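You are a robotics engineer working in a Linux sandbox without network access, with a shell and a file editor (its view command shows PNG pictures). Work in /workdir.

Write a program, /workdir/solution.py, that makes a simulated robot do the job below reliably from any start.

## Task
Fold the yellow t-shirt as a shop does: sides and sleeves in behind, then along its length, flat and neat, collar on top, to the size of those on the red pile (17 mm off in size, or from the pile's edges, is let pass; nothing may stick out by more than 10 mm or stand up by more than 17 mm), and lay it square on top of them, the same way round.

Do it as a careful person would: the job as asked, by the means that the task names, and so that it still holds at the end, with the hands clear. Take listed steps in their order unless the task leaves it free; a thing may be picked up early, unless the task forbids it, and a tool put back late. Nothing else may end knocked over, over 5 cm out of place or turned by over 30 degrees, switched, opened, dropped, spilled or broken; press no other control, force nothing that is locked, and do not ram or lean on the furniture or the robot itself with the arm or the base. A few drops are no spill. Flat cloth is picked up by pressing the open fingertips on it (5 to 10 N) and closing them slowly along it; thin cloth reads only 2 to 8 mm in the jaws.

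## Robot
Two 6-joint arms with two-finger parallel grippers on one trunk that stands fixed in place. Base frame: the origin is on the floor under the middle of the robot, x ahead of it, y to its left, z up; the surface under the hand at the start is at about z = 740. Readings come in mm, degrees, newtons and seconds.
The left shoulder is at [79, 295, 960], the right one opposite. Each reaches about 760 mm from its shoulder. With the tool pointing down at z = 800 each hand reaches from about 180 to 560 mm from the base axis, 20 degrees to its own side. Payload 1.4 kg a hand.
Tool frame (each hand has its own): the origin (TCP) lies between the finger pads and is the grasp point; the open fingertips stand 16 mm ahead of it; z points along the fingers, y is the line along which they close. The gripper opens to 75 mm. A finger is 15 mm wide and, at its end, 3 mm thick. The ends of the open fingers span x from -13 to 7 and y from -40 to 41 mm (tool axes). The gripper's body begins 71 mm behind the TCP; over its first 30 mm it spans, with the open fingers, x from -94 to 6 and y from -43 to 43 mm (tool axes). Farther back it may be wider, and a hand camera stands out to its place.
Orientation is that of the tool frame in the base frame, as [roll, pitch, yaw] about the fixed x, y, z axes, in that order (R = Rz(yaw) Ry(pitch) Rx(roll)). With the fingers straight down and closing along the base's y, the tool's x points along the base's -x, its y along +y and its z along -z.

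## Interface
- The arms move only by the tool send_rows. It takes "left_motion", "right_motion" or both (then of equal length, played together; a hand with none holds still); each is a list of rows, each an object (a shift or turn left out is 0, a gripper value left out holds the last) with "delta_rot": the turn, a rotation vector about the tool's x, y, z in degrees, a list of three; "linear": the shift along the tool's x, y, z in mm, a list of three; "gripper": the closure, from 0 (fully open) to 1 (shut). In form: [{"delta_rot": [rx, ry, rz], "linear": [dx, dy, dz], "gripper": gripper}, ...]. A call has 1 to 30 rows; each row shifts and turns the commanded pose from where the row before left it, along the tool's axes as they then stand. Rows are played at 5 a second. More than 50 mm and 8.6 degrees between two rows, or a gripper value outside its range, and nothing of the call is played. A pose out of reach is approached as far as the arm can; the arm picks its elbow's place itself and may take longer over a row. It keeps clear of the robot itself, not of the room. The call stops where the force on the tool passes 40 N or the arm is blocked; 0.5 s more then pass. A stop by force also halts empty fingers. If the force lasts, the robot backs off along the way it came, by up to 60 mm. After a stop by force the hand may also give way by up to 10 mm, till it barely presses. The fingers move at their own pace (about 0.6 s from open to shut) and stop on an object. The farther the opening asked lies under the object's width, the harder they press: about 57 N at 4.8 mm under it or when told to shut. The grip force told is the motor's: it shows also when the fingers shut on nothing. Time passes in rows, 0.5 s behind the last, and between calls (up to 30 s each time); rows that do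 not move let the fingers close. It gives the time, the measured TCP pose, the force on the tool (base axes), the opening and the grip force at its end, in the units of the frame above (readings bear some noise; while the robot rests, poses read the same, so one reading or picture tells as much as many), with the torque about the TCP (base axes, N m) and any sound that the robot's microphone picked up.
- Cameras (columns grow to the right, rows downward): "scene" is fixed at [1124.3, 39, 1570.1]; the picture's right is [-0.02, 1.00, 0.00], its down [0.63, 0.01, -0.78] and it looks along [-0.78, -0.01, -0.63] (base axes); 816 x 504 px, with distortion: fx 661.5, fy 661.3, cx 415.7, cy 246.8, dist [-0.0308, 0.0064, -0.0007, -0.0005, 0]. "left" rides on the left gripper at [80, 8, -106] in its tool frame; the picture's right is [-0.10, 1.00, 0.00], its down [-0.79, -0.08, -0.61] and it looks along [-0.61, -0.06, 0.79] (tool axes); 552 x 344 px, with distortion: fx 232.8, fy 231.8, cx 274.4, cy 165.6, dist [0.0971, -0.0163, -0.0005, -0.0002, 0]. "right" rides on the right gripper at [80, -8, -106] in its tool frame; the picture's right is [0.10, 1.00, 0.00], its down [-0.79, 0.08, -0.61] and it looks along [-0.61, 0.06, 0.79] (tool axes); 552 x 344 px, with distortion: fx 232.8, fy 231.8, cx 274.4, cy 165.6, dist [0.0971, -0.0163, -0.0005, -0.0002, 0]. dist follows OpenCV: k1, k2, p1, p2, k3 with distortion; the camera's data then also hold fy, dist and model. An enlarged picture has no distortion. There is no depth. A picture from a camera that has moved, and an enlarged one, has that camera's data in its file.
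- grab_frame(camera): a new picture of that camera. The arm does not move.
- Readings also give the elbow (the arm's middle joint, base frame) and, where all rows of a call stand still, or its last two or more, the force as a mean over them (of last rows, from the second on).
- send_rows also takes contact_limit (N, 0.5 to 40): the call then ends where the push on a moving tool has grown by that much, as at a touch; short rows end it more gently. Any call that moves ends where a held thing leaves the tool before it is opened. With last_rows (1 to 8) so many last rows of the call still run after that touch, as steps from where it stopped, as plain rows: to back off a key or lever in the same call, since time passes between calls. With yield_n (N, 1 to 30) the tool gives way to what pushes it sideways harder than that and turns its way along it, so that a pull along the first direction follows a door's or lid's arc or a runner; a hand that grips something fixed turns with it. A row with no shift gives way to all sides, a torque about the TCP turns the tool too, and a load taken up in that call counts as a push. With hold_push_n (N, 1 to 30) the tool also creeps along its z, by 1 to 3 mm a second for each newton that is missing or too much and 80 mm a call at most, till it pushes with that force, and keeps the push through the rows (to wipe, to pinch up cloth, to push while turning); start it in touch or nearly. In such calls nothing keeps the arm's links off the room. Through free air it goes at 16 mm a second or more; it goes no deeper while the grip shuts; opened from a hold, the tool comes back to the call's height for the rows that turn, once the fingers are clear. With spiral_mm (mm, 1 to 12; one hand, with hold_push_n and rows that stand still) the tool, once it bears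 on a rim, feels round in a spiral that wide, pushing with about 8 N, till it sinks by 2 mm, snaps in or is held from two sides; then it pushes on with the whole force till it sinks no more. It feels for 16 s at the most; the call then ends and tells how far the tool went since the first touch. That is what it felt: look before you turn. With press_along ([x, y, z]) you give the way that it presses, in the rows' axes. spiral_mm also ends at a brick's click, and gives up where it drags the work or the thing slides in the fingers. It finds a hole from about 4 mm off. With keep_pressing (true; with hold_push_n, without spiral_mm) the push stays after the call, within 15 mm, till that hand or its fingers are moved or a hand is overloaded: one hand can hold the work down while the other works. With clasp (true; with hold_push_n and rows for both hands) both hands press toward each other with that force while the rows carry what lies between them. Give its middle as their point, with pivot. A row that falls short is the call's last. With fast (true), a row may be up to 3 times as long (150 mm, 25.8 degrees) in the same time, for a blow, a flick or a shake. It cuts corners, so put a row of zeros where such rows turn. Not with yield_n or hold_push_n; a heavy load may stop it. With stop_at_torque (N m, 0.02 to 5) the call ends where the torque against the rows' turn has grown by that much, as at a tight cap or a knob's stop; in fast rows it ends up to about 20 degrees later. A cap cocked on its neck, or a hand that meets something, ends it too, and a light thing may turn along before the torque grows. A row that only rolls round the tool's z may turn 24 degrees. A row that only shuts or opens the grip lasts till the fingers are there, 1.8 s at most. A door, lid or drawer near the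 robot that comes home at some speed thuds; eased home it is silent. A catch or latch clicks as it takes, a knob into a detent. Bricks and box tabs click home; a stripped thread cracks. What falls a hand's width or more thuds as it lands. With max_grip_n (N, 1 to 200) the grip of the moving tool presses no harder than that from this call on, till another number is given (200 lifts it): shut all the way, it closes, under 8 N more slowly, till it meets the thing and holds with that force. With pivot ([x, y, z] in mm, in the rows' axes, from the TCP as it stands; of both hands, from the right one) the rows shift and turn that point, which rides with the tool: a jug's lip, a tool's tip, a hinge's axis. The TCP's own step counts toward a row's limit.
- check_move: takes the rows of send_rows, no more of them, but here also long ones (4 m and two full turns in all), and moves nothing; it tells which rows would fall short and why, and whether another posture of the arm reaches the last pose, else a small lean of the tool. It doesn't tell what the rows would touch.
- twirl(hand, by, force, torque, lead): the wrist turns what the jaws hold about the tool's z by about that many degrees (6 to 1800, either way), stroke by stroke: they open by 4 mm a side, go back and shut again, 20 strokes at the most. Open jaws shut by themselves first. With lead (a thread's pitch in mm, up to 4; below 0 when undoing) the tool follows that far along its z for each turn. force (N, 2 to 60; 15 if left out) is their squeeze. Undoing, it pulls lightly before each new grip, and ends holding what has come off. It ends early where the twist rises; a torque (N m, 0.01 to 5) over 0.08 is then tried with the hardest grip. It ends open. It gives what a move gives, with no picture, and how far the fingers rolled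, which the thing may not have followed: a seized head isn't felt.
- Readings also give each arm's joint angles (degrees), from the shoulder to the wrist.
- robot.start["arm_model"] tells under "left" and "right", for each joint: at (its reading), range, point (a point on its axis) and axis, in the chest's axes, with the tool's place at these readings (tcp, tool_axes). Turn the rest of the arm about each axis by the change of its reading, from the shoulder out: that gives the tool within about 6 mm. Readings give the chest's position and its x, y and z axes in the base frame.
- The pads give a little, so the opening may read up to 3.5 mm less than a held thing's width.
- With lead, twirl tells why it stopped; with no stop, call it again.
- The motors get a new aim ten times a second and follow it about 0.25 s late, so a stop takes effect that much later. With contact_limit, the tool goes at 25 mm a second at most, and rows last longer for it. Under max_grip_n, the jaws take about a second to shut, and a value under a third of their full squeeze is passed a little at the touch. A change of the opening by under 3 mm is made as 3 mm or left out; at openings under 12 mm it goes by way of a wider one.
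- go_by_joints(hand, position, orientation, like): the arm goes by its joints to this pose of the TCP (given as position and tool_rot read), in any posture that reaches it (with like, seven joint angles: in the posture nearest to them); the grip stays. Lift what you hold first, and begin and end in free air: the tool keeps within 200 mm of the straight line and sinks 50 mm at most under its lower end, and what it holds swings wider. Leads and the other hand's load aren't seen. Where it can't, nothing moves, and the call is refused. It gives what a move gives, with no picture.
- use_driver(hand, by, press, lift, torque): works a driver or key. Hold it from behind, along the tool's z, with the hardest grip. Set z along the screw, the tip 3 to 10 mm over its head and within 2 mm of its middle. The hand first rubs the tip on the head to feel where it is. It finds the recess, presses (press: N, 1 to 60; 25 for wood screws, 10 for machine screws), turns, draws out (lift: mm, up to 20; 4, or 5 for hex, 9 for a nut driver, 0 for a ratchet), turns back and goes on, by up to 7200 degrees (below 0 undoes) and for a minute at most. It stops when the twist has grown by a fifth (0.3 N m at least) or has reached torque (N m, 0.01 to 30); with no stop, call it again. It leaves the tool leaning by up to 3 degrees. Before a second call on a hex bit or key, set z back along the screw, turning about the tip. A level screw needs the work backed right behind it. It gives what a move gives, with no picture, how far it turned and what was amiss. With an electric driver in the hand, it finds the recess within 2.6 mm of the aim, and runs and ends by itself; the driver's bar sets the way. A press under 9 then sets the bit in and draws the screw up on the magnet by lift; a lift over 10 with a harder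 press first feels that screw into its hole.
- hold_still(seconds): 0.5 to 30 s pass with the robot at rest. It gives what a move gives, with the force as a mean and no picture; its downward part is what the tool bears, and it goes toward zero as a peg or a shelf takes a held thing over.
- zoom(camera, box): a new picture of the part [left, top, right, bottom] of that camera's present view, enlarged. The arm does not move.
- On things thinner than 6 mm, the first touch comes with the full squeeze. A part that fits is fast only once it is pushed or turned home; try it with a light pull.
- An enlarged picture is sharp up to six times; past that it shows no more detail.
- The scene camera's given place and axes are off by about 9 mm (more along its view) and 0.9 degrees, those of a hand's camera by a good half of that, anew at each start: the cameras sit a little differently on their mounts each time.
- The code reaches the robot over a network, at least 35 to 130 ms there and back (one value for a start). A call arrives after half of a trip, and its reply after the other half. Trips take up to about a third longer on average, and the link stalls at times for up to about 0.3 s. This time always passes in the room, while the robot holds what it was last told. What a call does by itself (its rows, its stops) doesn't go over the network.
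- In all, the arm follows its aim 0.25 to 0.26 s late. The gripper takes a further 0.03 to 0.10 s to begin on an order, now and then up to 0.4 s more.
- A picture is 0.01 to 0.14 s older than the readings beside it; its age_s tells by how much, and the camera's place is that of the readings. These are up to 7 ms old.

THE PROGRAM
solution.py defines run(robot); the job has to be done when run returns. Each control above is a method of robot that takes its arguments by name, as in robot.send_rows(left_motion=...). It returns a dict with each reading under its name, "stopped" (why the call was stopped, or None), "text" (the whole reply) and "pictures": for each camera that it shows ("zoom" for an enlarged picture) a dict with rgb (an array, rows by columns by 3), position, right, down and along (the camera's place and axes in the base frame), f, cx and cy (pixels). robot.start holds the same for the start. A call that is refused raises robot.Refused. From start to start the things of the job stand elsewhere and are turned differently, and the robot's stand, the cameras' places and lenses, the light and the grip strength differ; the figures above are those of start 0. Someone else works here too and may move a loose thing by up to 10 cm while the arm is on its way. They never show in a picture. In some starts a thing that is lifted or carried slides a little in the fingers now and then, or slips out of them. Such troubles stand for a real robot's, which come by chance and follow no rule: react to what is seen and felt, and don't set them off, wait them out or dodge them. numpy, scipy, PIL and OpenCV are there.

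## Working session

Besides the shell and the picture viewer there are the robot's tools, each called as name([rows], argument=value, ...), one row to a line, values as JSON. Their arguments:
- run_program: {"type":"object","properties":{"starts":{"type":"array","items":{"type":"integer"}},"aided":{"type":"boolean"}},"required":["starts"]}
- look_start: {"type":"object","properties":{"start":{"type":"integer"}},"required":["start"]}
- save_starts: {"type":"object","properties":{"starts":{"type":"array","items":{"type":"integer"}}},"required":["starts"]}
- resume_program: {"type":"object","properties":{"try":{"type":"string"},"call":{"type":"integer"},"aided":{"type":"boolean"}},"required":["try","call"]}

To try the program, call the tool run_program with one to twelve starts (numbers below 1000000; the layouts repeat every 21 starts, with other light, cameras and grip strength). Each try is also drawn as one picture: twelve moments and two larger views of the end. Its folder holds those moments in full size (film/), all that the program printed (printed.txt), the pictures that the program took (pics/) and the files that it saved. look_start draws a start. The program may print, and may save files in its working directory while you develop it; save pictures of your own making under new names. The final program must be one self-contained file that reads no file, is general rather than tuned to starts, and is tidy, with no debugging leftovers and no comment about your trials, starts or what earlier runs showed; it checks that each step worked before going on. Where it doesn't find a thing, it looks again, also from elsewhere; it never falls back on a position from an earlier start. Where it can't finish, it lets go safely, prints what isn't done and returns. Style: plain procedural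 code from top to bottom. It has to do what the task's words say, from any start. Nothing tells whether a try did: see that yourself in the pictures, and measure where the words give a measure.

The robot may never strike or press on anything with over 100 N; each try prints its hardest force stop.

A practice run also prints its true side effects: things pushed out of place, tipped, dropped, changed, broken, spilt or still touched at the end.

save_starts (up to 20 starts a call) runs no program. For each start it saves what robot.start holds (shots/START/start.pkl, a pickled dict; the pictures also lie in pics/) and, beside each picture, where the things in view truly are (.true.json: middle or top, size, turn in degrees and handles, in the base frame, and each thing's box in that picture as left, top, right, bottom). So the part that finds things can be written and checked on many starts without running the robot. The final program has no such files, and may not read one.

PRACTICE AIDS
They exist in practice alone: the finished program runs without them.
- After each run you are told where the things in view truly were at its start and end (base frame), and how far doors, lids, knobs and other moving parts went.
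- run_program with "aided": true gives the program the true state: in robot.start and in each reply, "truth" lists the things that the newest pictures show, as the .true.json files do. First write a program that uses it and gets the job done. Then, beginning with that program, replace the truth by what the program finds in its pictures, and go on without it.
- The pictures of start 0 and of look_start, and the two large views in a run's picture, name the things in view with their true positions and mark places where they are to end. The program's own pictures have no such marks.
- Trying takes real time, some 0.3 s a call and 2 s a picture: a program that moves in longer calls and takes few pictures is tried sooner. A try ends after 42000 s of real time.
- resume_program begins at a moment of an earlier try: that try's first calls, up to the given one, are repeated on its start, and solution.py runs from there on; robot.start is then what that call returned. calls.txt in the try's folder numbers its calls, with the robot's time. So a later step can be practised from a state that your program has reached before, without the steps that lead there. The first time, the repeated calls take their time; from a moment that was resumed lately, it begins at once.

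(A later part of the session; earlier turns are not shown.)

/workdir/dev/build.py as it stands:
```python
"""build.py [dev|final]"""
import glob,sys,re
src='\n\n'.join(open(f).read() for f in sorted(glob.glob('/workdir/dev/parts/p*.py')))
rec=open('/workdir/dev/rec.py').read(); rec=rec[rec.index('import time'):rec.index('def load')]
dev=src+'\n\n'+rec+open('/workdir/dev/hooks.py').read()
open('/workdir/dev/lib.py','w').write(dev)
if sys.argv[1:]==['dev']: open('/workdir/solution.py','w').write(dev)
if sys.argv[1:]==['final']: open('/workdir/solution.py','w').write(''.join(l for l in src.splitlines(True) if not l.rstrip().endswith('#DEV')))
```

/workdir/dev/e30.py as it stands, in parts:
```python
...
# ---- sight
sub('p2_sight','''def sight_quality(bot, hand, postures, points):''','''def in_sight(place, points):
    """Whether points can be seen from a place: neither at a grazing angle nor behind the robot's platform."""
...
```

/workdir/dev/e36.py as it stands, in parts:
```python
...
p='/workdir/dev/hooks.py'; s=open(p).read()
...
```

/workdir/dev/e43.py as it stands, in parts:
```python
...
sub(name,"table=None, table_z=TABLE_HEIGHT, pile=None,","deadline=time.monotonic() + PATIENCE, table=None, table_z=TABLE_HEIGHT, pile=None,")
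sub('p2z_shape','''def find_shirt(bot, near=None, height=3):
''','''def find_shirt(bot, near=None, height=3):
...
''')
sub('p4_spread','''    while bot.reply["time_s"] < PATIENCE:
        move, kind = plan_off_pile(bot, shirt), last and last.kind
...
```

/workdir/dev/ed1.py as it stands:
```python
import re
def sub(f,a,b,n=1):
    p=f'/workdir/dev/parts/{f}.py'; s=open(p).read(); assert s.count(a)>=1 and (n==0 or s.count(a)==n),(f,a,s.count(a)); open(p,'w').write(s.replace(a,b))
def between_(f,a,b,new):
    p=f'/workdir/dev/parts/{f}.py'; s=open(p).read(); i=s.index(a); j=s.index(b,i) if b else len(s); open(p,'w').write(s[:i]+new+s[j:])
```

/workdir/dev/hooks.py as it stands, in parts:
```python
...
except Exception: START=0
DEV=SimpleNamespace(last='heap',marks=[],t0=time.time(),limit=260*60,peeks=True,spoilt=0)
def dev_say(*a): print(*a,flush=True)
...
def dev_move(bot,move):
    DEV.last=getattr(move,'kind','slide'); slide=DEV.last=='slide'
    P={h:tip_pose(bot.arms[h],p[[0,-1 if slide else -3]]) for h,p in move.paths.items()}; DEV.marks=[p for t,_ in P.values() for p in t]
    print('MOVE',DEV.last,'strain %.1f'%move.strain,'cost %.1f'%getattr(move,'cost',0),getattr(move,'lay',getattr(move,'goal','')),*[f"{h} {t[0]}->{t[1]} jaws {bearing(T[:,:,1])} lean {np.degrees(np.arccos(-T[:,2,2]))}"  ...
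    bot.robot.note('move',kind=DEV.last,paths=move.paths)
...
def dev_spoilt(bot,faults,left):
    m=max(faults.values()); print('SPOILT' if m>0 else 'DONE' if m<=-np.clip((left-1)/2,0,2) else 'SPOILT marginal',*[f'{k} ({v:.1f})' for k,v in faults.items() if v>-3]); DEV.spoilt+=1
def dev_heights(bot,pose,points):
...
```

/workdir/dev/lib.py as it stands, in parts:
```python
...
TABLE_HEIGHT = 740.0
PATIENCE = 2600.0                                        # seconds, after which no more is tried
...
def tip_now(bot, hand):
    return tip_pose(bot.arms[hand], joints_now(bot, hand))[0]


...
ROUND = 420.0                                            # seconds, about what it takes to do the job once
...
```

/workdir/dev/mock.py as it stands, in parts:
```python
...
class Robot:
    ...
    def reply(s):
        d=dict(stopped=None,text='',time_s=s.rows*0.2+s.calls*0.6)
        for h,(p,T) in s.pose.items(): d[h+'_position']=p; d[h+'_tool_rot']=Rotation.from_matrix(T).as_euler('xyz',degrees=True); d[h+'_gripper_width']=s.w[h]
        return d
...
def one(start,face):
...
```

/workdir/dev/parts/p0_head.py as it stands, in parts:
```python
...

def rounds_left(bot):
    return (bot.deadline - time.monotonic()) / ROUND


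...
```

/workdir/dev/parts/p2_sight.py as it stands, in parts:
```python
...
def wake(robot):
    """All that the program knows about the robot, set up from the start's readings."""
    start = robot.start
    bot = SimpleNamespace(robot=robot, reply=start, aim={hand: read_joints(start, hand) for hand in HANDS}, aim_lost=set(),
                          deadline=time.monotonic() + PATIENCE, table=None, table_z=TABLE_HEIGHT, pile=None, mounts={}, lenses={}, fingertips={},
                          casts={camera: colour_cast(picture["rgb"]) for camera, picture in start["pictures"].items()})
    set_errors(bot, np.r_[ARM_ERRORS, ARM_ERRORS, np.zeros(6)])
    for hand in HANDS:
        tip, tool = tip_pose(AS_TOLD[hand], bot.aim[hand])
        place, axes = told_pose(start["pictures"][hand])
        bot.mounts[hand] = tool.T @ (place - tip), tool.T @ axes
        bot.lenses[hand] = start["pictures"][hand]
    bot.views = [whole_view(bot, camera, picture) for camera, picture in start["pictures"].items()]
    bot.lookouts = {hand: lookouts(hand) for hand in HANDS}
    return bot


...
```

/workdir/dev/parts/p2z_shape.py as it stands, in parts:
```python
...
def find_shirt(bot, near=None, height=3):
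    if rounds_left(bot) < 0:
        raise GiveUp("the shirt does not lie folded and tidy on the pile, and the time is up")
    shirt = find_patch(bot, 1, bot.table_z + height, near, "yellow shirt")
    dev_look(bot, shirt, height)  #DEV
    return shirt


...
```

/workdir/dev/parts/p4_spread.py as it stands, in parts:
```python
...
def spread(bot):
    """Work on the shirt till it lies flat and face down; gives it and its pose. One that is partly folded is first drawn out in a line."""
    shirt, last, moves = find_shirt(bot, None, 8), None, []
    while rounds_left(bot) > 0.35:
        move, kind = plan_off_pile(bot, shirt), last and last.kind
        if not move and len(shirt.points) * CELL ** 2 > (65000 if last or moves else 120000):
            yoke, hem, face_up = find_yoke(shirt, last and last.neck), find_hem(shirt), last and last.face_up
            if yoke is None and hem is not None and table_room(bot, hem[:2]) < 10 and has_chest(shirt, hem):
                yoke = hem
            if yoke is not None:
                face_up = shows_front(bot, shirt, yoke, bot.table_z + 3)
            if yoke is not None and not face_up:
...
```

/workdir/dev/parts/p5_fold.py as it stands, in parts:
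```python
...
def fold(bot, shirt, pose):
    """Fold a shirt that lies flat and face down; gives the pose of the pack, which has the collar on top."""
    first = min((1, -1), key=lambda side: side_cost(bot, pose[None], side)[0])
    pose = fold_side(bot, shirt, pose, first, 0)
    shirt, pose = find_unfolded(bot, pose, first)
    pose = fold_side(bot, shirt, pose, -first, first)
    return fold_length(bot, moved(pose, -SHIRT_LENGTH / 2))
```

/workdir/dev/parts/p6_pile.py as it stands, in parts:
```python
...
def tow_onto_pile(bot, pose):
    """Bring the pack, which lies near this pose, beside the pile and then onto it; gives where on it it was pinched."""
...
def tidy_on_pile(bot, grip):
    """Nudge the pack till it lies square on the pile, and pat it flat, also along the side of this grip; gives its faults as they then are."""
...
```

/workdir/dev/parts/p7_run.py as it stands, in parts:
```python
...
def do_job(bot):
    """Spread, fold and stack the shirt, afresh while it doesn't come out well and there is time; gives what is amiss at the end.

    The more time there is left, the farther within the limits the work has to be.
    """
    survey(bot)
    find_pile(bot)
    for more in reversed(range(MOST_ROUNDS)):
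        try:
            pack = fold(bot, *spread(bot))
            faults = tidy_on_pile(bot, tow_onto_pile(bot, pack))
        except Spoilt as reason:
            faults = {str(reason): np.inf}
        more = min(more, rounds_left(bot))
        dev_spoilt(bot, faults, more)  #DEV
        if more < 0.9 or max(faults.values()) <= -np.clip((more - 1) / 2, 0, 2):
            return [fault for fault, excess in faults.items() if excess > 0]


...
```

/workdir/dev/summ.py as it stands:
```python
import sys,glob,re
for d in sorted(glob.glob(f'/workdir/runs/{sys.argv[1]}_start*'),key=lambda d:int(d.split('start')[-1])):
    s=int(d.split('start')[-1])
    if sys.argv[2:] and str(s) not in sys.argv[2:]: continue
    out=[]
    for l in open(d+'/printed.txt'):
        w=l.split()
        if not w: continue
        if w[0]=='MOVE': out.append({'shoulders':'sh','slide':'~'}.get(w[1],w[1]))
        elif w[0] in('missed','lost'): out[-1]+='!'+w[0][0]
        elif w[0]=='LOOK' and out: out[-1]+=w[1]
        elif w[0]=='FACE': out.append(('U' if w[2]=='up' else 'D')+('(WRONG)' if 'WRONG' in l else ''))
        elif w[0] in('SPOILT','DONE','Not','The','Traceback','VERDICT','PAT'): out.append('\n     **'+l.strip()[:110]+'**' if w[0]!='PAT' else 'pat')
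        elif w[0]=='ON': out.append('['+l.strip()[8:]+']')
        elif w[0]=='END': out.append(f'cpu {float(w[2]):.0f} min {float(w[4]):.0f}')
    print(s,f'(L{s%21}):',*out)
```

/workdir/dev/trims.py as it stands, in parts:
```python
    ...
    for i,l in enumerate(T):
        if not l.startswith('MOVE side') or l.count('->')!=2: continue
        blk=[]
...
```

```bash
cd /workdir/dev; cat > e44.py <<'E'
from ed1 import *
sub('p0_head','''def rounds_left(bot):
    return (bot.deadline - time.monotonic()) / ROUND
''','''def time_left(bot):
    return bot.began + PATIENCE - time.time()
''')
sub('p2_sight','''                          deadline=time.monotonic() + PATIENCE, table=None, table_z=TABLE_HEIGHT, pile=None, mounts={}, lenses={}, fingertips={},''',
'''                          began=time.time(), table=None, table_z=TABLE_HEIGHT, pile=None, mounts={}, lenses={}, fingertips={},''')
sub('p2z_shape','if rounds_left(bot) < 0:','if time_left(bot) < 0:')
sub('p4_spread','while rounds_left(bot) > 0.35:','while time_left(bot) > ROUND / 3:')
between_('p7_run','    for more in reversed','            return [fault','''    for rounds in range(1, MOST_ROUNDS + 1):
        try:
            pack = fold(bot, *spread(bot))
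            faults = tidy_on_pile(bot, tow_onto_pile(bot, pack))
        except Spoilt as reason:
            faults = {str(reason): np.inf}
        rounds_left = min(MOST_ROUNDS - rounds, time_left(bot) / max(ROUND, (time.time() - bot.began) / rounds))
        dev_spoilt(bot, faults, rounds_left)  #DEV
        if rounds_left < 0.8 or max(faults.values()) <= max(1 - 0.6 * rounds_left, -2):
''')
s=open('hooks.py').read()
s=s.replace("'DONE' if m<=-np.clip((left-1)/2,0,2)","'DONE' if m<=max(1-0.6*left,-2)").replace("limit=260*60","limit=240*60")
s=s.replace("np.arccos(-T[:,2,2])","np.arccos(np.clip(-T[:,2,2],-1,1))")
open('hooks.py','w').write(s)
E
python3 e44.py; python3 build.py dev; cat mock.py | sed -n 1,90p; (timeout 500 ./py mock.py 13d 8u | tail -30)
```

```text
"""Kinematic mock: the cloth does what is meant."""
import sys,io,contextlib,os; os.environ['OPENBLAS_NUM_THREADS']='1'
import lib
from lib import *
from t_feas import fake,blob,lay as LAY
S=pickle.load(open('/workdir/dev/setA.pkl','rb'))
diag=shape_of(np.unpackbits(S[45]['patch']).reshape(MAP_SHAPE)>0).outline
a,b=diag[diag[:,1].argmax()],diag[diag[:,1].argmin()]
DIAG=from_table(np.r_[(a+b)/2,bearing(a-b)+90],diag)   # cuff at +y
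class Robot:
    Refused=RuntimeError; truth=[]; n=0
    def __init__(s):
        s.pose={h:tip_pose(AS_TOLD[h],PARKED) for h in HANDS}; s.pose={h:(t+T@TIP_TO_TCP,T) for h,(t,T) in s.pose.items()}; s.w=dict.fromkeys(HANDS,75.); s.gap=1e3; s.low=1e3; s.rows=0; s.calls=0
    def note(s,*a,**k): pass
    def reply(s):
        d=dict(stopped=None,text='',time_s=s.rows*0.2+s.calls*0.6)
        for h,(p,T) in s.pose.items(): d[h+'_position']=p; d[h+'_tool_rot']=Rotation.from_matrix(T).as_euler('xyz',degrees=True); d[h+'_gripper_width']=s.w[h]
        return d
    def send_rows(s,fast=False,**k):
        s.calls+=1
        for i in range(len(next(iter(k.values())))):
            for key,rows in k.items():
                h=key[:-7]; p,T=s.pose[h]; r=rows[i]; s.pose[h]=p+T@r['linear'],T@twist(r['delta_rot'])
                assert length(np.array(r['linear']))<=(150 if fast else 50) and length(np.array(r['delta_rot']))<=(25.8 if fast else 8.6)
                if 'gripper' in r: s.w[h]=max(3,75*(1-r['gripper']))
            B=[arm_balls(AS_TOLD[h],read_joints(s.reply(),h)) for h in HANDS]; g=room_between(*B); l=min(room_around(x,740) for x in B); s.rows+=1
            who='<'.join(f.name for f in traceback.extract_stack()[-4:-2][::-1])+f'[{i}]'
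            if l<-12 and 'let_go' in who: print('LOW',l,i,[(read_joints(s.reply(),h),tip_pose(AS_TOLD[h],read_joints(s.reply(),h))[0]) for h in HANDS])
            if g<s.gap: s.gap,s.gw=g,who
            if l<s.low and 'pinch' not in who: s.low,s.lw=l,who+('P' if min(room_around(x,0) for x in B)<=l else 'T')
        return s.reply()
def one(start,face):
    bot=fake(start); bot.robot=R=Robot(); bot.reply=R.reply(); bot.aim={h:PARKED.copy() for h in HANDS}; bot.aim_lost=set(); lib.DEV.peeks=False
    lib.onto_line=lambda bot,marks,*a:{h:np.zeros(3) for h in marks}
    W=SimpleNamespace(poly=np.array(LAY[start]['yellow'][:2])+110*heading(np.arange(0,360,40.)),face=face,pose=None,log=[],pat=0,tug=TUG,fold=set())
    LO={h:lookouts(h) for h in HANDS}; rng=np.random.default_rng(start)
    def find_shirt(bot,near=None,height=3):
        travel(bot,{h:LO[h][rng.integers(2000)] for h in HANDS},75); return blob(W.poly)
    lib.find_shirt=find_shirt; lib.survey=lambda b:0; lib.find_pile=lambda b:0; lib.shows_front=lambda b,s,p,l,f=0:W.face; lib.whole_thickness=lambda b,seen,c,l:seen; lib.heights_of=lambda b,p,q:np.array([[*to_table(q,[100,20]),45.]]*30 if not W.pat else np.zeros((0,3))); lib.faults_of=lambda *a:{'ok':-9}; lib.dev_heights=lambda *a:0
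    def log(kind,move):
        if len(W.log)>30: raise GiveUp('long')
        W.log.append(f"{kind}{'' if W.pose is None else '@%.0f'%wrap(W.pose[2])}:{move.strain:.0f}"+(f'!gap{R.gap:.0f}:{R.gw}' if R.gap<19 else '')+(f'!low{R.low:.0f}:{R.lw}' if R.low<-3 else '')); R.gap=R.low=1e3
    def carry(bot,move):
        W.cur=None; CARRY(bot,move); tips=[tip_pose(bot.arms[h],p[[0,-3]])[0][:,:2] for h,p in move.paths.items()]; k=move.kind
        if k=='line': W.poly=to_table(move.lay,[[15,0],[-200,70],[-480,0],[-200,-70]]); W.pose=None
        if k in('ends','shoulders'): side=np.sign(from_table(move.lay,tips[0][1])[1])
        if k=='ends': W.poly=to_table(move.lay,DIAG*[1,side])
        if k=='shoulders': W.pose=moved(move.lay,50+rng.normal()*5,rng.normal()*5,rng.normal()*2); W.own=SHIRT_CORNERS.copy(); W.face=W.face==(side>0)
        if k=='shoulders' and W.tug and not W.face: W.own[:,0]-=30*(W.own[:,0]>-80); W.tug-=1
        if k=='tug': W.own=SHIRT_CORNERS.copy()
        if k=='side':
            g=from_table(W.pose,tips[0][0]); sd=np.sign(g[1]); parts=[0,1] if len(tips)==2 else [int(g[0]<-300)]; W.fold|={(sd,p) for p in parts}; k+='%+d'%sd+('' if len(parts)==2 else 'sh'[parts[0]])
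            def half(sd):
                f=[(sd,p) in W.fold for p in (0,1)]; H=HALF_SHIRT
                return np.vstack([H[:3],[[-18,90]]]+([[[-173,90]]] if f[0] else [H[3:8]])+([[[-430,90]]] if f[1] else [H[8:9]])+[H[9:]])*[1,sd]
            W.own=np.vstack([half(1),half(-1)[::-1]])
        if k=='hem': 
            side=np.sign(from_table(move.lay,tips[0][1])[1]); W.pose=moved(move.lay,-417,rng.normal()*5,180+rng.normal()*2); W.own=SHIRT_CORNERS.copy(); W.face=W.face!=(move.side>0)
        if len(tips)==1 and k in('length','tug'): log('1:',move)
        if k=='length': W.pose=pack_after(bot,moved(W.pose,-215)); W.own=corners_of(bot.pile.size)
        if k=='tow': k+='(%.0f,%.0f,%.0f)'%(*from_table(bot.pile.pose,W.pose[:2]),wrap(W.pose[2]-bot.pile.pose[2])); W.pose=moved(bot.pile.pose,*rng.normal(size=3)*[9,9,4])
        if k=='nudge': W.pose=bot.pile.pose
        if W.pose is not None: W.poly=to_table(W.pose,W.own)
        log(k,move); return True
    def sl(bot,move):
        SLIDE(bot,move)
        if W.cur is None or getattr(move,'draw',0): log('DRAW',move); return True
        if W.pose is None: W.poly=to_table(move.goal,from_table(W.cur,W.poly)); log('REACH',move); return True
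        W.pose=np.r_[move.goal[:2]+(W.pose[:2]-W.cur[:2])@turn(2,move.goal[2]-W.cur[2])[:2,:2].T,move.goal[2]+W.pose[2]-W.cur[2]]; W.poly=to_table(W.pose,W.own); log('SLIDE',move); return True
    def mw(bot,shirt,pose,*a): W.cur=pose; return MW(bot,shirt,pose,*a)
    lib.carry_out=carry; lib.slide=sl; lib.plan_way=mw
    def pat_(bot,*a):
        PAT(bot,*a); W.pat+=1; log('pat',SimpleNamespace(strain=0))
    lib.pat=pat_
    def spoilt(bot,r,n):
        if max(r.values())>0: raise GiveUp('spoilt '+str(r))
    lib.dev_spoilt=spoilt; t=time.process_time()
    try: lib.do_job(bot)
    except GiveUp as e: W.log.append('FAIL '+str(e))
    except Exception: W.log.append('ERR '+traceback.format_exc())
    return f"{start} {'up' if face else 'dn'} {time.process_time()-t:.0f}s T{R.reply()['time_s']:.0f} "+' '.join(W.log)
CARRY,SLIDE,MW,PAT=lib.carry_out,lib.slide,lib.plan_way,lib.pat; TUG=int(os.environ.get('TUG',0))
def quiet(a):
    with contextlib.redirect_stdout(io.StringIO()) as f: r=one(*a)
    open(f'/tmp/mock_{a[0]}_{a[1]}.txt','w').write(f.getvalue()); return r
if __name__=='__main__':
    from multiprocessing import Pool
    jobs=[(int(a.rstrip('ud')),f) for a in sys.argv[1:] for f in {'u':[True],'d':[False]}.get(a[-1],[True,False])]
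    with Pool(2) as p:
        for r in p.imap(quiet,jobs): print(r,flush=True)
13 dn 0s T2 ERR Traceback (most recent call last):
  File "/workdir/dev/mock.py", line 78, in one
    try: lib.do_job(bot)
         ~~~~~~~~~~^^^^^
  File "/workdir/dev/lib.py", line 2301, in do_job
    pack = fold(bot, *spread(bot))
                      ~~~~~~^^^^^
  File "/workdir/dev/lib.py", line 1802, in spread
    while time_left(bot) > ROUND / 3:
          ~~~~~~~~~^^^^^
  File "/workdir/dev/lib.py", line 34, in time_left
    return bot.began + PATIENCE - time.time()
           ^^^^^^^^^
AttributeError: 'types.SimpleNamespace' object has no attribute 'began'

8 up 0s T1 ERR Traceback (most recent call last):
  File "/workdir/dev/mock.py", line 78, in one
    try: lib.do_job(bot)
         ~~~~~~~~~~^^^^^
  File "/workdir/dev/lib.py", line 2301, in do_job
    pack = fold(bot, *spread(bot))
                      ~~~~~~^^^^^
  File "/workdir/dev/lib.py", line 1802, in spread
    while time_left(bot) > ROUND / 3:
          ~~~~~~~~~^^^^^
  File "/workdir/dev/lib.py", line 34, in time_left
    return bot.began + PATIENCE - time.time()
           ^^^^^^^^^
AttributeError: 'types.SimpleNamespace' object has no attribute 'began'
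```

```bash
cd /workdir/dev; sed -i 's/bot=fake(start); bot.robot/bot=fake(start); bot.began=time.time(); bot.robot/' mock.py; (timeout 500 ./py mock.py 13d 8u | tail -30); cat > t_lost.py <<'E'
import mock,lib,io,contextlib
from lib import *
# lose the left grip in the fourth row of the first length fold and of a side fold
PLAY=lib.play; C=mock.CARRY; st=SimpleNamespace(kind=None,done=set(),n=0)
def carry(bot,move):
    st.kind,st.n=move.kind,0; r=C(bot,move); return r
def play(bot,paths,openings=(),speed=220.):
    if st.kind in('side','length','hem','ends') and st.kind not in st.done and not len(openings) and len(paths)==2 and len(paths['left'])>6:
        st.done.add(st.kind); PLAY(bot,{h:p[:2] for h,p in paths.items()}); bot.robot.w['left']=0.; bot.reply=bot.robot.reply(); print('LOSING',st.kind); return False
    r=PLAY(bot,paths,openings,speed)
    if st.kind in st.done and st.n<3 and bot.robot.w['left']==0: st.n+=1; print('BACK',{h:tip_now(bot,h) for h in paths})
    return r
lib.play=play; mock.CARRY=carry
with contextlib.redirect_stdout(io.StringIO()) as f: r=mock.one(8,False)
print(r); print('\n'.join(l[:200] for l in f.getvalue().split('\n') if l.startswith(('LOSING','BACK','MOVE side','MOVE length','MOVE ends'))))
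E
./py t_lost.py; grep "MOVE tow" /tmp/mock_13_False.txt
```

```text
13 dn 32s T147 line:0 ends:1 shoulders@-145:4 side-1@-145:3!gap15:travel<come_down[7] SLIDE@-86:3!low-34:slide<sl[2]P side+1@-86:1 SLIDE@-146:1 length@34:3 SLIDE@-56:1 tow(130,254,-0)@-58:1 pat@-58:0 pat@-58:0 pat@-58:0 pat@-58:0 pat@-58:0
8 up 31s T160 line:0 ends:1 shoulders@-11:2 side-1@-11:1 SLIDE@64:2 side+1@64:0 SLIDE@154:2 length@-26:2 SLIDE@19:1 tow(167,257,-0)@21:0!low-5:let_go<carry_out[1]T nudge@19:0 pat@19:0 pat@19:0 pat@19:0 pat@19:0 pat@19:0 pat@19:0
8 dn 30s T158 line:0 ends:1 shoulders@161:1 side+1@161:2 SLIDE@109:1 side-1@109:3 SLIDE@154:1 length@-26:2 SLIDE@19:1 tow(166,257,0)@21:0!low-8:play<let_go[1]T nudge@19:0 pat@19:0 pat@19:0 pat@19:0 pat@19:0 pat@19:0 pat@19:0
MOVE ends strain 0.7 cost 0.9 [660. 140.   4.] left [498.9 513.8 741.2]->[643.1 381.7 755. ] jaws [87.2 84.9] lean [10. 30.] right [471.4  60.1 742.4]->[ 676.9 -101.7  755. ] jaws [96.7 85.6] lean [20
LOSING ends
BACK {'left': array([498.9, 513.8, 753.2]), 'right': array([471.4,  60.1, 754.4])}
MOVE side strain 1.9 cost 0.0  left [356. -62. 744.]->[426.6 147.2 762. ] jaws [61.3 67.4] lean [35. 15.] right [666.  -84.  744.5]->[691.7  -8.  762. ] jaws [91.3 78. ] lean [40. 60.] 
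LOSING side
BACK {'left': array([356., -62., 756.]), 'right': array([666. , -84. , 756.5])}
MOVE side strain 2.7 cost 0.0  left [580.  232.  742.4]->[353.6 157.3 762. ] jaws [18.3 19.1] lean [20.  0.] right [600. -78. 744.]->[ 506.8 -108.7  762. ] jaws [58.3 54. ] lean [35. 15.] 
MOVE length strain 2.4 cost 0.0  right [290.  168.  743.3]->[659.7 -11.6 768. ] jaws [164.1 172.7] lean [28.  48.4] left [344. 286. 743.]->[719.1 103.7 768. ] jaws [154.1 114.1] lean [25. 60.] 
LOSING length
BACK {'right': array([290. , 168. , 755.3]), 'left': array([344., 286., 755.])}
MOVE tow strain 0.6 cost 0.0  right [ 314. -496.  740.]->[  36.5 -526.4  796. ] jaws [33.7 28.6] lean [13.  24.8] 
```

```bash
cd /workdir/dev && ls && ls -la ../solution.py && ls -d ../runs/* 2>/dev/null | tail -5; ls /workdir | head -50
```

```text
__pycache__
both.sh
build.py
cal0.py
cal1.py
cal2.py
collars.pkl
collars2.pkl
dbg.py
e30.py
e31.py
e32.py
e33.py
e34.py
e35.py
e36.py
e37.py
e38.py
e39.py
e40.py
e41.py
e42.py
e43.py
e44.py
ed1.py
ed2.py
ed3.py
ends.pkl
ex.py
ex2.py
hooks.py
kin.py
layouts.pkl
lays.py
lib.py
mk16.py
mkset.py
mock.py
mot0.py
neckR.pkl
nudges.py
parts
parts_A
parts_A2
parts_B
parts_C
parts_D
parts_E
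parts_old1
parts_old2
parts_old3
parts_old4
parts_old5
peeks.py
py
rec.py
set016.pkl
setA.pkl
sets.py
shear.py
sheet.py
show.py
show2.py
show3.py
show4.py
show5.py
show6.py
show7.py
show8.py
show9.py
sleeves.py
slides.pkl
summ.py
t_17.py
t_carry.py
t_cg.py
t_close.py
t_col.py
t_cuff.py
t_drag.py
t_drawn.py
t_face.py
t_face2.py
t_face3.py
t_face4.py
t_face5.py
t_feas.py
t_fric.py
t_gap.py
t_h2.py
t_h3.py
t_h4.py
t_hard.py
t_hardn.py
t_height.py
t_held.py
t_hull.py
t_lay.py
t_lay2.py
t_lay3.py
t_lay4.py
t_layouts.py
t_len.py
t_lost.py
t_map.py
t_match.py
t_neck.py
t_neck2.py
t_new.py
t_next.py
t_off.py
t_pile.py
t_pile2.py
t_pile3.py
t_pile4.py
t_pile5.py
t_pile6.py
t_plan.py
t_pose.py
t_rec.py
t_rep.py
t_scene.py
t_set.py
t_sh.py
t_shd.py
t_slide.py
t_slide2.py
t_tip.py
t_tow.py
t_tow2.py
t_towfit.py
t_towoff.py
t_track.py
t_tug.py
t_tug2.py
t_v.py
t_verd.py
t_ws.py
t_x10.py
t_x3.py
t_x4.py
t_x5.py
t_x6.py
t_x9.py
tows.py
trims.py
v.py
vis0.py
widths.py
x1.py
x2.py
x3.py
x4.py
x5.py
x6.py
x7.py
x8.py
-rw-r--r-- 1 agent agent 132320 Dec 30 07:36 ../solution.py
../runs/033_start118
../runs/033_start120
../runs/033_start122
../runs/033_start124
../runs/033_start125
dev
pics
runs
shots
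solution.py
start0
view
```

```bash
cd /workdir/dev && cp -r parts parts_F && grep -n "limit" hooks.py rec.py | head; sed -i 's/limit *= *240 *\* *60/limit = 200 * 60/' hooks.py; grep -n "limit" hooks.py | head
```

```text
hooks.py:6:DEV=SimpleNamespace(last='heap',marks=[],t0=time.time(),limit=240*60,peeks=True,spoilt=0)
hooks.py:17:    if time.time()-DEV.t0>DEV.limit-(40*60 if DEV.last.split()[0] in('line','ends','cuffs') else 0): raise GiveUp('dev time limit')
hooks.py:24:def dev_face(bot,pose,picture,score,limit):
hooks.py:25:    face=dev_truth_face(bot,pose); bot.robot.note('collar',picture=picture.astype('f2'),face=face,pose=pose,after=DEV.last,neck=dev_neck(bot,pose)); print('FACE truly','up' if face else 'down','score %.3f'%score,'WRONG' if face!=(score>limit) else '',dev_neck(bot,pose))
6:DEV=SimpleNamespace(last='heap',marks=[],t0=time.time(),limit = 200 * 60,peeks=True,spoilt=0)
17:    if time.time()-DEV.t0>DEV.limit-(40*60 if DEV.last.split()[0] in('line','ends','cuffs') else 0): raise GiveUp('dev time limit')
24:def dev_face(bot,pose,picture,score,limit):
25:    face=dev_truth_face(bot,pose); bot.robot.note('collar',picture=picture.astype('f2'),face=face,pose=pose,after=DEV.last,neck=dev_neck(bot,pose)); print('FACE truly','up' if face else 'down','score %.3f'%score,'WRONG' if face!=(score>limit) else '',dev_neck(bot,pose))
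```

```bash
cd /workdir/dev && python3 build.py dev && grep -n "limit = 200" ../solution.py | head -2 && python3 -c "import ast;ast.parse(open('/workdir/solution.py').read())"
```

```text
2355:DEV=SimpleNamespace(last='heap',marks=[],t0=time.time(),limit = 200 * 60,peeks=True,spoilt=0)
```

run_program(starts=[140,161,142,163,143,137,139,160,145,126,146,129], aided=true)

```text
start 140: the program ran to its end; ended at 1053 s after 616 calls; force stops 0; side effects: none; picture: runs/034_start140/film.png
truly, at the start (base frame, mm): yellow t-shirt middle [329.0, 418.0, 772.0], its own corners (two of the hem, then the upper outer ends) [[296.0, 362.0, 741.0], [321.0, 391.0, 741.0], [424.0, 400.0, 741.0], [235.0, 407.0, 741.0]], the middle of its top edge [385.0, 498.0, 741.0], 22% lying open; folded red t-shirt middle [614.0, 161.0, 771.0], turned -40.0 degrees; folded red t-shirt middle [610.0, 165.0, 750.0], turned -43.0 degrees
truly, at the end (base frame, mm): yellow t-shirt middle [292.0, 425.0, 750.0], its own corners (two of the hem, then the upper outer ends) [[263.0, 182.0, 771.0], [313.0, 361.0, 742.0], [201.0, 648.0, 769.0], [491.0, 346.0, 745.0]], the middle of its top edge [355.0, 566.0, 743.0], 53% lying open

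start 161: the program ran to its end; ended at 1193 s after 725 calls; force stops 0; side effects: none; picture: runs/034_start161/film.png
truly, at the start (base frame, mm): yellow t-shirt middle [328.0, 418.0, 772.0], its own corners (two of the hem, then the upper outer ends) [[296.0, 362.0, 741.0], [321.0, 391.0, 741.0], [423.0, 400.0, 741.0], [235.0, 407.0, 741.0]], the middle of its top edge [384.0, 498.0, 741.0], 22% lying open; folded red t-shirt middle [614.0, 161.0, 771.0], turned -40.0 degrees; folded red t-shirt middle [610.0, 166.0, 750.0], turned -43.0 degrees
truly, at the end (base frame, mm): yellow t-shirt middle [393.0, 409.0, 759.0], its own corners (two of the hem, then the upper outer ends) [[333.0, 571.0, 751.0], [413.0, 579.0, 741.0], [402.0, 434.0, 754.0], [373.0, 393.0, 769.0]], the middle of its top edge [398.0, 255.0, 755.0], 31% lying open

start 142: the program ran to its end; ended at 1334 s after 737 calls; force stops 0; side effects: none; picture: runs/034_start142/film.png
truly, at the start (base frame, mm): yellow t-shirt middle [333.0, 381.0, 772.0], its own corners (two of the hem, then the upper outer ends) [[305.0, 323.0, 741.0], [327.0, 354.0, 741.0], [429.0, 371.0, 741.0], [241.0, 363.0, 741.0]], the middle of its top edge [382.0, 466.0, 741.0], 22% lying open; folded red t-shirt middle [543.0, 71.0, 771.0], turned -56.0 degrees; folded red t-shirt middle [542.0, 69.0, 750.0], turned -59.0 degrees
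truly, at the end (base frame, mm): yellow t-shirt middle [531.0, 59.0, 797.0], its own corners (two of the hem, then the upper outer ends) [[590.0, 172.0, 794.0], [616.0, 111.0, 797.0], [547.0, 11.0, 788.0], [546.0, 10.0, 796.0]], the middle of its top edge [576.0, 115.0, 789.0], 24% lying open

start 163: the program ran to its end; ended at 1297 s after 737 calls; force stops 0; side effects: none; picture: runs/034_start163/film.png
truly, at the start (base frame, mm): yellow t-shirt middle [333.0, 381.0, 772.0], its own corners (two of the hem, then the upper outer ends) [[305.0, 323.0, 741.0], [327.0, 354.0, 741.0], [429.0, 371.0, 741.0], [241.0, 363.0, 741.0]], the middle of its top edge [382.0, 466.0, 741.0], 22% lying open; folded red t-shirt middle [543.0, 71.0, 771.0], turned -56.0 degrees; folded red t-shirt middle [542.0, 69.0, 750.0], turned -59.0 degrees
truly, at the end (base frame, mm): yellow t-shirt middle [329.0, 428.0, 759.0], its own corners (two of the hem, then the upper outer ends) [[255.0, 540.0, 744.0], [323.0, 483.0, 760.0], [320.0, 358.0, 758.0], [356.0, 404.0, 752.0]], the middle of its top edge [285.0, 525.0, 753.0], 26% lying open

start 143: the program ran to its end; ended at 1201 s after 726 calls; force stops 0; side effects: none; picture: runs/034_start143/film.png
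truly, at the start (base frame, mm): yellow t-shirt middle [367.0, 345.0, 773.0], its own corners (two of the hem, then the upper outer ends) [[334.0, 290.0, 741.0], [359.0, 319.0, 741.0], [462.0, 326.0, 741.0], [274.0, 336.0, 741.0]], the middle of its top edge [425.0, 424.0, 741.0], 22% lying open; folded red t-shirt middle [646.0, 93.0, 771.0], turned -30.0 degrees; folded red t-shirt middle [639.0, 99.0, 750.0], turned -33.0 degrees
truly, at the end (base frame, mm): yellow t-shirt middle [379.0, 413.0, 754.0], its own corners (two of the hem, then the upper outer ends) [[379.0, 659.0, 744.0], [408.0, 470.0, 743.0], [309.0, 234.0, 744.0], [367.0, 412.0, 748.0]], the middle of its top edge [330.0, 265.0, 753.0], 33% lying open

start 137: the program ran to its end; ended at 478 s after 309 calls; force stops 0; side effects: none; picture: runs/034_start137/film.png
truly, at the start (base frame, mm): yellow t-shirt middle [414.0, 140.0, 773.0], its own corners (two of the hem, then the upper outer ends) [[378.0, 87.0, 741.0], [404.0, 114.0, 741.0], [508.0, 115.0, 741.0], [321.0, 135.0, 741.0]], the middle of its top edge [476.0, 215.0, 741.0], 22% lying open
truly, at the end (base frame, mm): yellow t-shirt middle [711.0, -115.0, 794.0], its own corners (two of the hem, then the upper outer ends) [[718.0, -57.0, 791.0], [750.0, -87.0, 793.0], [717.0, -33.0, 787.0], [789.0, -105.0, 807.0]], the middle of its top edge [788.0, -41.0, 783.0], 27% lying open

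start 139: the program ran to its end; ended at 890 s after 561 calls; force stops 0; side effects: none; picture: runs/034_start139/film.png
truly, at the start (base frame, mm): yellow t-shirt middle [377.0, -372.0, 773.0], its own corners (two of the hem, then the upper outer ends) [[355.0, -311.0, 741.0], [362.0, -349.0, 741.0], [303.0, -434.0, 741.0], [428.0, -293.0, 741.0]], the middle of its top edge [403.0, -466.0, 741.0], 22% lying open
truly, at the end (base frame, mm): yellow t-shirt middle [417.0, -484.0, 754.0], its own corners (two of the hem, then the upper outer ends) [[471.0, -537.0, 755.0], [447.0, -546.0, 754.0], [369.0, -509.0, 749.0], [406.0, -500.0, 764.0]], the middle of its top edge [469.0, -580.0, 743.0], 25% lying open; folded red t-shirt middle [116.0, -514.0, 771.0], turned -146.0 degrees; folded red t-shirt middle [114.0, -513.0, 750.0], turned -149.0 degrees

start 160: the program ran to its end; ended at 1028 s after 621 calls; force stops 0; side effects: none; picture: runs/034_start160/film.png
truly, at the start (base frame, mm): yellow t-shirt middle [377.0, -372.0, 773.0], its own corners (two of the hem, then the upper outer ends) [[355.0, -311.0, 741.0], [362.0, -349.0, 741.0], [303.0, -434.0, 741.0], [428.0, -293.0, 741.0]], the middle of its top edge [403.0, -466.0, 741.0], 22% lying open; folded red t-shirt middle [116.0, -514.0, 771.0], turned -146.0 degrees; folded red t-shirt middle [114.0, -513.0, 750.0], turned -149.0 degrees
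truly, at the end (base frame, mm): yellow t-shirt middle [520.0, -78.0, 760.0], its own corners (two of the hem, then the upper outer ends) [[551.0, -105.0, 742.0], [495.0, -124.0, 741.0], [474.0, -203.0, 746.0], [513.0, -64.0, 762.0]], the middle of its top edge [547.0, -162.0, 747.0], 26% lying open; folded red t-shirt middle [116.0, -514.0, 771.0], turned -146.0 degrees; folded red t-shirt middle [114.0, -513.0, 750.0], turned -149.0 degrees

start 145: the program ran to its end; ended at 956 s after 594 calls; force stops 0; side effects: none; picture: runs/034_start145/film.png
truly, at the start (base frame, mm): yellow t-shirt middle [371.0, -346.0, 773.0], its own corners (two of the hem, then the upper outer ends) [[353.0, -284.0, 741.0], [357.0, -322.0, 741.0], [292.0, -403.0, 741.0], [427.0, -271.0, 741.0]], the middle of its top edge [390.0, -442.0, 741.0], 22% lying open; folded red t-shirt middle [209.0, -594.0, 771.0], turned -157.0 degrees; folded red t-shirt middle [214.0, -587.0, 750.0], turned -160.0 degrees
truly, at the end (base frame, mm): yellow t-shirt middle [208.0, -572.0, 795.0], its own corners (two of the hem, then the upper outer ends) [[277.0, -620.0, 788.0], [202.0, -655.0, 790.0], [208.0, -581.0, 787.0], [249.0, -628.0, 789.0]], the middle of its top edge [222.0, -693.0, 783.0], 31% lying open; folded red t-shirt middle [209.0, -594.0, 771.0], turned -157.0 degrees; folded red t-shirt middle [214.0, -587.0, 750.0], turned -160.0 degrees

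start 126: the program ran to its end; ended at 731 s after 439 calls; force stops 1, the hardest at 40 N; side effects: none; picture: runs/034_start126/film.png
truly, at the start (base frame, mm): yellow t-shirt middle [426.0, 78.0, 773.0], its own corners (two of the hem, then the upper outer ends) [[365.0, 58.0, 741.0], [403.0, 64.0, 741.0], [486.0, 2.0, 741.0], [349.0, 131.0, 741.0]], the middle of its top edge [521.0, 102.0, 741.0], 22% lying open; folded red t-shirt middle [627.0, -184.0, 771.0], turned -46.0 degrees; folded red t-shirt middle [625.0, -184.0, 750.0], turned -48.0 degrees
truly, at the end (base frame, mm): yellow t-shirt middle [426.0, 332.0, 755.0], its own corners (two of the hem, then the upper outer ends) [[436.0, 588.0, 751.0], [380.0, 325.0, 774.0], [522.0, 145.0, 751.0], [456.0, 281.0, 758.0]], the middle of its top edge [428.0, 193.0, 762.0], 33% lying open

start 146: the program ran to its end; ended at 690 s after 409 calls; force stops 0; side effects: none; picture: runs/034_start146/film.png
truly, at the start (base frame, mm): yellow t-shirt middle [606.0, -170.0, 773.0], its own corners (two of the hem, then the upper outer ends) [[542.0, -167.0, 741.0], [579.0, -175.0, 741.0], [635.0, -262.0, 741.0], [553.0, -92.0, 741.0]], the middle of its top edge [704.0, -182.0, 741.0], 22% lying open; folded red t-shirt middle [469.0, -533.0, 771.0], turned -81.0 degrees; folded red t-shirt middle [468.0, -524.0, 750.0], turned -84.0 degrees
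truly, at the end (base frame, mm): yellow t-shirt middle [455.0, -538.0, 795.0], its own corners (two of the hem, then the upper outer ends) [[512.0, -473.0, 790.0], [542.0, -560.0, 790.0], [473.0, -548.0, 793.0], [472.0, -526.0, 796.0]], the middle of its top edge [566.0, -525.0, 783.0], 26% lying open; folded red t-shirt middle [469.0, -533.0, 771.0], turned -81.0 degrees; folded red t-shirt middle [468.0, -524.0, 750.0], turned -84.0 degrees

start 129: the program ran to its end; ended at 639 s after 412 calls; force stops 0; side effects: none; picture: runs/034_start129/film.png
truly, at the start (base frame, mm): yellow t-shirt middle [465.0, -296.0, 772.0], its own corners (two of the hem, then the upper outer ends) [[426.0, -245.0, 741.0], [444.0, -279.0, 741.0], [413.0, -378.0, 741.0], [490.0, -206.0, 741.0]], the middle of its top edge [518.0, -379.0, 741.0], 22% lying open; folded red t-shirt middle [268.0, -499.0, 771.0], turned -131.0 degrees; folded red t-shirt middle [272.0, -495.0, 750.0], turned -133.0 degrees
truly, at the end (base frame, mm): yellow t-shirt middle [552.0, -119.0, 757.0], its own corners (two of the hem, then the upper outer ends) [[564.0, -261.0, 747.0], [470.0, -337.0, 742.0], [616.0, -151.0, 741.0], [509.0, -10.0, 749.0]], the middle of its top edge [624.0, 11.0, 742.0], 35% lying open; folded red t-shirt middle [268.0, -499.0, 771.0], turned -131.0 degrees; folded red t-shirt middle [272.0, -495.0, 750.0], turned -133.0 degrees
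```

```bash
cd /workdir/dev && python3 summ.py 034 2>&1 | cut -c1-260 | head -150
```

```text
126 (L0): line#56 ends#71 line#83 ends#95 D sh#113 D hem#131 D sh#145 D hem#163 D sh#177 D side#200 ~#214 side#234 ~#245 length#265 ~#276 ~#287 tow!m#299 tow#311 [[1.8 0.9] turn 4.2 size [222.7 181.8] off 9.3] pat pat pat pat pat pat#336 [[1.  1.5] turn 4.2 si
     **VERDICT size [-3.1  8.5] corners [-7.1 12.  -3.7  0.5  6.4 -7.7  3.   3.7] out 10.5 red 0** 
     **SPOILT cloth sticks out (0.8)**#402 line#414 ends#426 line#438 
     **Not done: dev time limit** cpu 190 min 163
129 (L3): line#62 line#74 line#86 ends#101 cuffs#113 D sh#130 D tug#148 D tug#163 hem#175 D sh#196 D side#222 ~#233 side#256 ~#267 length#286 ~#297 tow#309 [[-5.8  2.1] turn 6.8 size [229.  186.4] off 17.6] nudge#321 [[-0.8  6.9] turn 9.8 size [227.  180.9] of
     **VERDICT size [ 2.8 14.8] corners [ -7.1   2.   -9.8   9.9 -16.7  -4.8 -14.  -12.7] out 11.0 red 0** 
     **SPOILT it is not of the pile's size (-1.2) it is not square on the pile (-0.3) cloth sticks out (1.5)**#399 line#411 
     **Not done: dev time limit** cpu 122 min 173
137 (L11): line#59 ends#71 U(WRONG) sh#86 hem#101 U sh#116 D sh#133 D tug#148 D side#169 ~#180 side#203 ~#214 length#233 ~#244 tow#257 [[7.  1.5] turn -2.9 size [242.9 184.5] off 11.8] nudge#270 [[-2.6  1.7] turn -1.4 size [238.2 187.4] off 4.9] pat pat pat pa
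     **VERDICT size [16.3  0.6] corners [  8.6  -5.   -7.6   0.2 -11.6  -0.4   4.6  -5.6] out 7.9 red 0** 
     **DONE** 
     **The shirt is folded and lies on the pile.** cpu 108 min 107
139 (L13): line#62 ends#74 hem#89 U sh#104 ~#115 D hem#133 line#145 ends#157 hem#169 U sh#184 hem#196 D sh#214 D side#236 side#253 side!l#269 side#286 ~#297 length#317 ~#331 tow#347 
     **SPOILT the shirt is not folded to the pile's size (inf)**#360 line#372 ends#387 D hem#402 D sh#417 D tug#431 D sh#445 D sh#460 D side#486 ~#499 side#519 ~#530 length#549 ~#560 
     **Not done: dev time limit** cpu 204 min 200
140 (L14): line#56 ends#71 ~#82 hem ~#107 U sh ~#135 D hem ~#166 U(WRONG) tug#192 U(WRONG) tug#207 ~#224 U ~#244 U ~#264 U sh ~#286 D side#318 side#335 
     **SPOILT a side is not folded in straight (inf)**#345 line#360 ends#375 hem ~#397 line#412 ends#427 U ~#441 U(WRONG) ~#458 U(WRONG) sh#479 U(WRONG) tug#497 U ~#514 U sh ~#536 D side#558 side#575 
     **SPOILT a side is not folded in straight (inf)**#585 line#597 ends#615 
     **Not done: dev time limit** cpu 277 min 160
142 (L16): line#59 ends#74 ~#94 hem ~#122 U(WRONG) sh#137 ~#154 hem ~#179 U(WRONG) sh#194 ~#205 hem ~#224 U(WRONG) sh#239 line#251 ends#266 ~#280 ~#294 ~#311 hem ~#339 line#351 ends#372 U ~#386 U ~#406 U ~#423 U sh#437 U ~#454 U ~#468 U sh#483 U ~#500 U hem ~#
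     **Not done: dev time limit** cpu 381 min 205
143 (L17): line#65 ends#80 hem ~#96 U ~#113 U sh ~#138 D tug#153 D ~#170 D sh#193 D ~#213 side#232 ~#243 side#263 length#282 
     **SPOILT the shirt is not folded to the pile's size (inf)**#292 line#307 ends#322 U ~#336 U sh#354 D tug#372 D ~#389 
     **SPOILT the shirt no longer lies flat (inf)**#396 D ~#411 
     **SPOILT the shirt no longer lies flat (inf)**#421 D hem ~#440 D tug#458 D tug#473 D sh#494 ~#508 hem ~#527 D ~#544 side#564 side#581 side#598 length#617 ~#628 tow#641 [[ 2.6 -6.3] turn 7.3 size [223.3 190.8] off 21.4] nudge#653 [[-1.7  1.7] turn -0.8 siz
     **VERDICT size [2.  1.6] corners [-2.1 -1.6 -4.   5.2 -9.7  3.7 -7.8 -3.1] out 9.2 red 0** 
     **SPOILT marginal cloth sticks out (-1.2)**#710 line#725 
     **Not done: dev time limit** cpu 318 min 203
145 (L19): line#59 line#71 ends#86 hem#101 line#113 ends#128 hem#143 U sh#158 D hem#173 D sh#188 D tug!l#205 D tug#219 D hem#234 D sh#252 D side#277 ~#291 side#311 ~#322 length!l#337#351 
     **SPOILT the shirt is not folded to the pile's size (inf)**#358 line#370 line#382 line#394 ends#406 U sh#421 D tug#435 D hem#450 D sh#465 D tug#483 D side#505 side#522 side#538 length#558 ~#569 tow#581 [[ 1.2 -3.9] turn -1.5 size [238.2 204.8] off 7.1] nu
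     **Not done: dev time limit** cpu 186 min 202
146 (L20): line#56 ends#68 hem#83 U sh#98 hem#110 D sh#127 D side!l#147 
     **SPOILT the shirt no longer lies flat (inf)**#160 line#172 ends#184 D sh#199 hem#211 D sh#226 D side!l#244 side#263 ~#274 side#297 ~#308 length!m#319 length#338 ~#349 tow#362 [[-3.1 -0.6] turn 7.5 size [225.4 178.4] off 16.0] nudge#374 [[-0.4  1.5] turn 
     **VERDICT size [ 3.8 -2.3] corners [-1.6  4.9 -5.2 -5.3  3.1 -2.9  6.7  7.3] out 6.0 red 0** 
     **DONE** 
     **The shirt is folded and lies on the pile.** cpu 145 min 151
160 (L13): line#62 ends#74 cuffs#89 hem#101 line#113 ends#125 cuffs#143 ~#154 hem#166 ~#180 hem#192 line#204 ends#216 cuffs#228 hem#243 U sh#258 D hem#279 D sh#294 D side#315 ~#326 ~#340 side#360 ~#371 length!l#384#398 
     **SPOILT the shirt is not folded to the pile's size (inf)**#405 line#417 line#429 ends#441 U sh#456 D hem#471 D tug#486 D sh#501 D side#522 ~#533 side#553 ~#564 length#584 ~#595 
     **SPOILT the shirt is not folded to the pile's size (inf)**#605 line#620 
     **Not done: dev time limit** cpu 225 min 201
161 (L14): line#56 ends#71 cuffs#89 line#101 ends#119 D ~#133 D ~#153 D ~#167 line#179 ends#194 ~#211 ~#225 ~#239 hem ~#267 ~#281 hem ~#300 line#312 ends#327 line#339 ends#357 U ~#380 U ~#406 U sh ~#428 D ~#448 D hem ~#476 U sh ~#498 D hem ~#529 U sh ~#551 D ~
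     **SPOILT the shirt is not folded to the pile's size (inf)**#712 line#724 
     **Not done: dev time limit** cpu 349 min 196
163 (L16): line#59 ends#74 cuffs#89 line#101 ends#116 hem ~#135 line#150 ends#165 ~#176 U ~#193 U hem ~#224 D tug#248 D sh#269 ~#283 hem ~#311 D tug#337 D ~#354 
     **SPOILT the shirt no longer lies flat (inf)**#364 D tug!m#385 D sh#406 ~#417 hem ~#445 ~#459 hem ~#484 D ~#501 side!l#517 
     **SPOILT the shirt no longer lies flat (inf)**#527 D sh#548 U ~#562 U sh#577 U ~#594 U ~#611 U hem ~#642 D ~#659 side#682 side#699 side#716 length#736 
     **Not done: dev time limit** cpu 375 min 201
```

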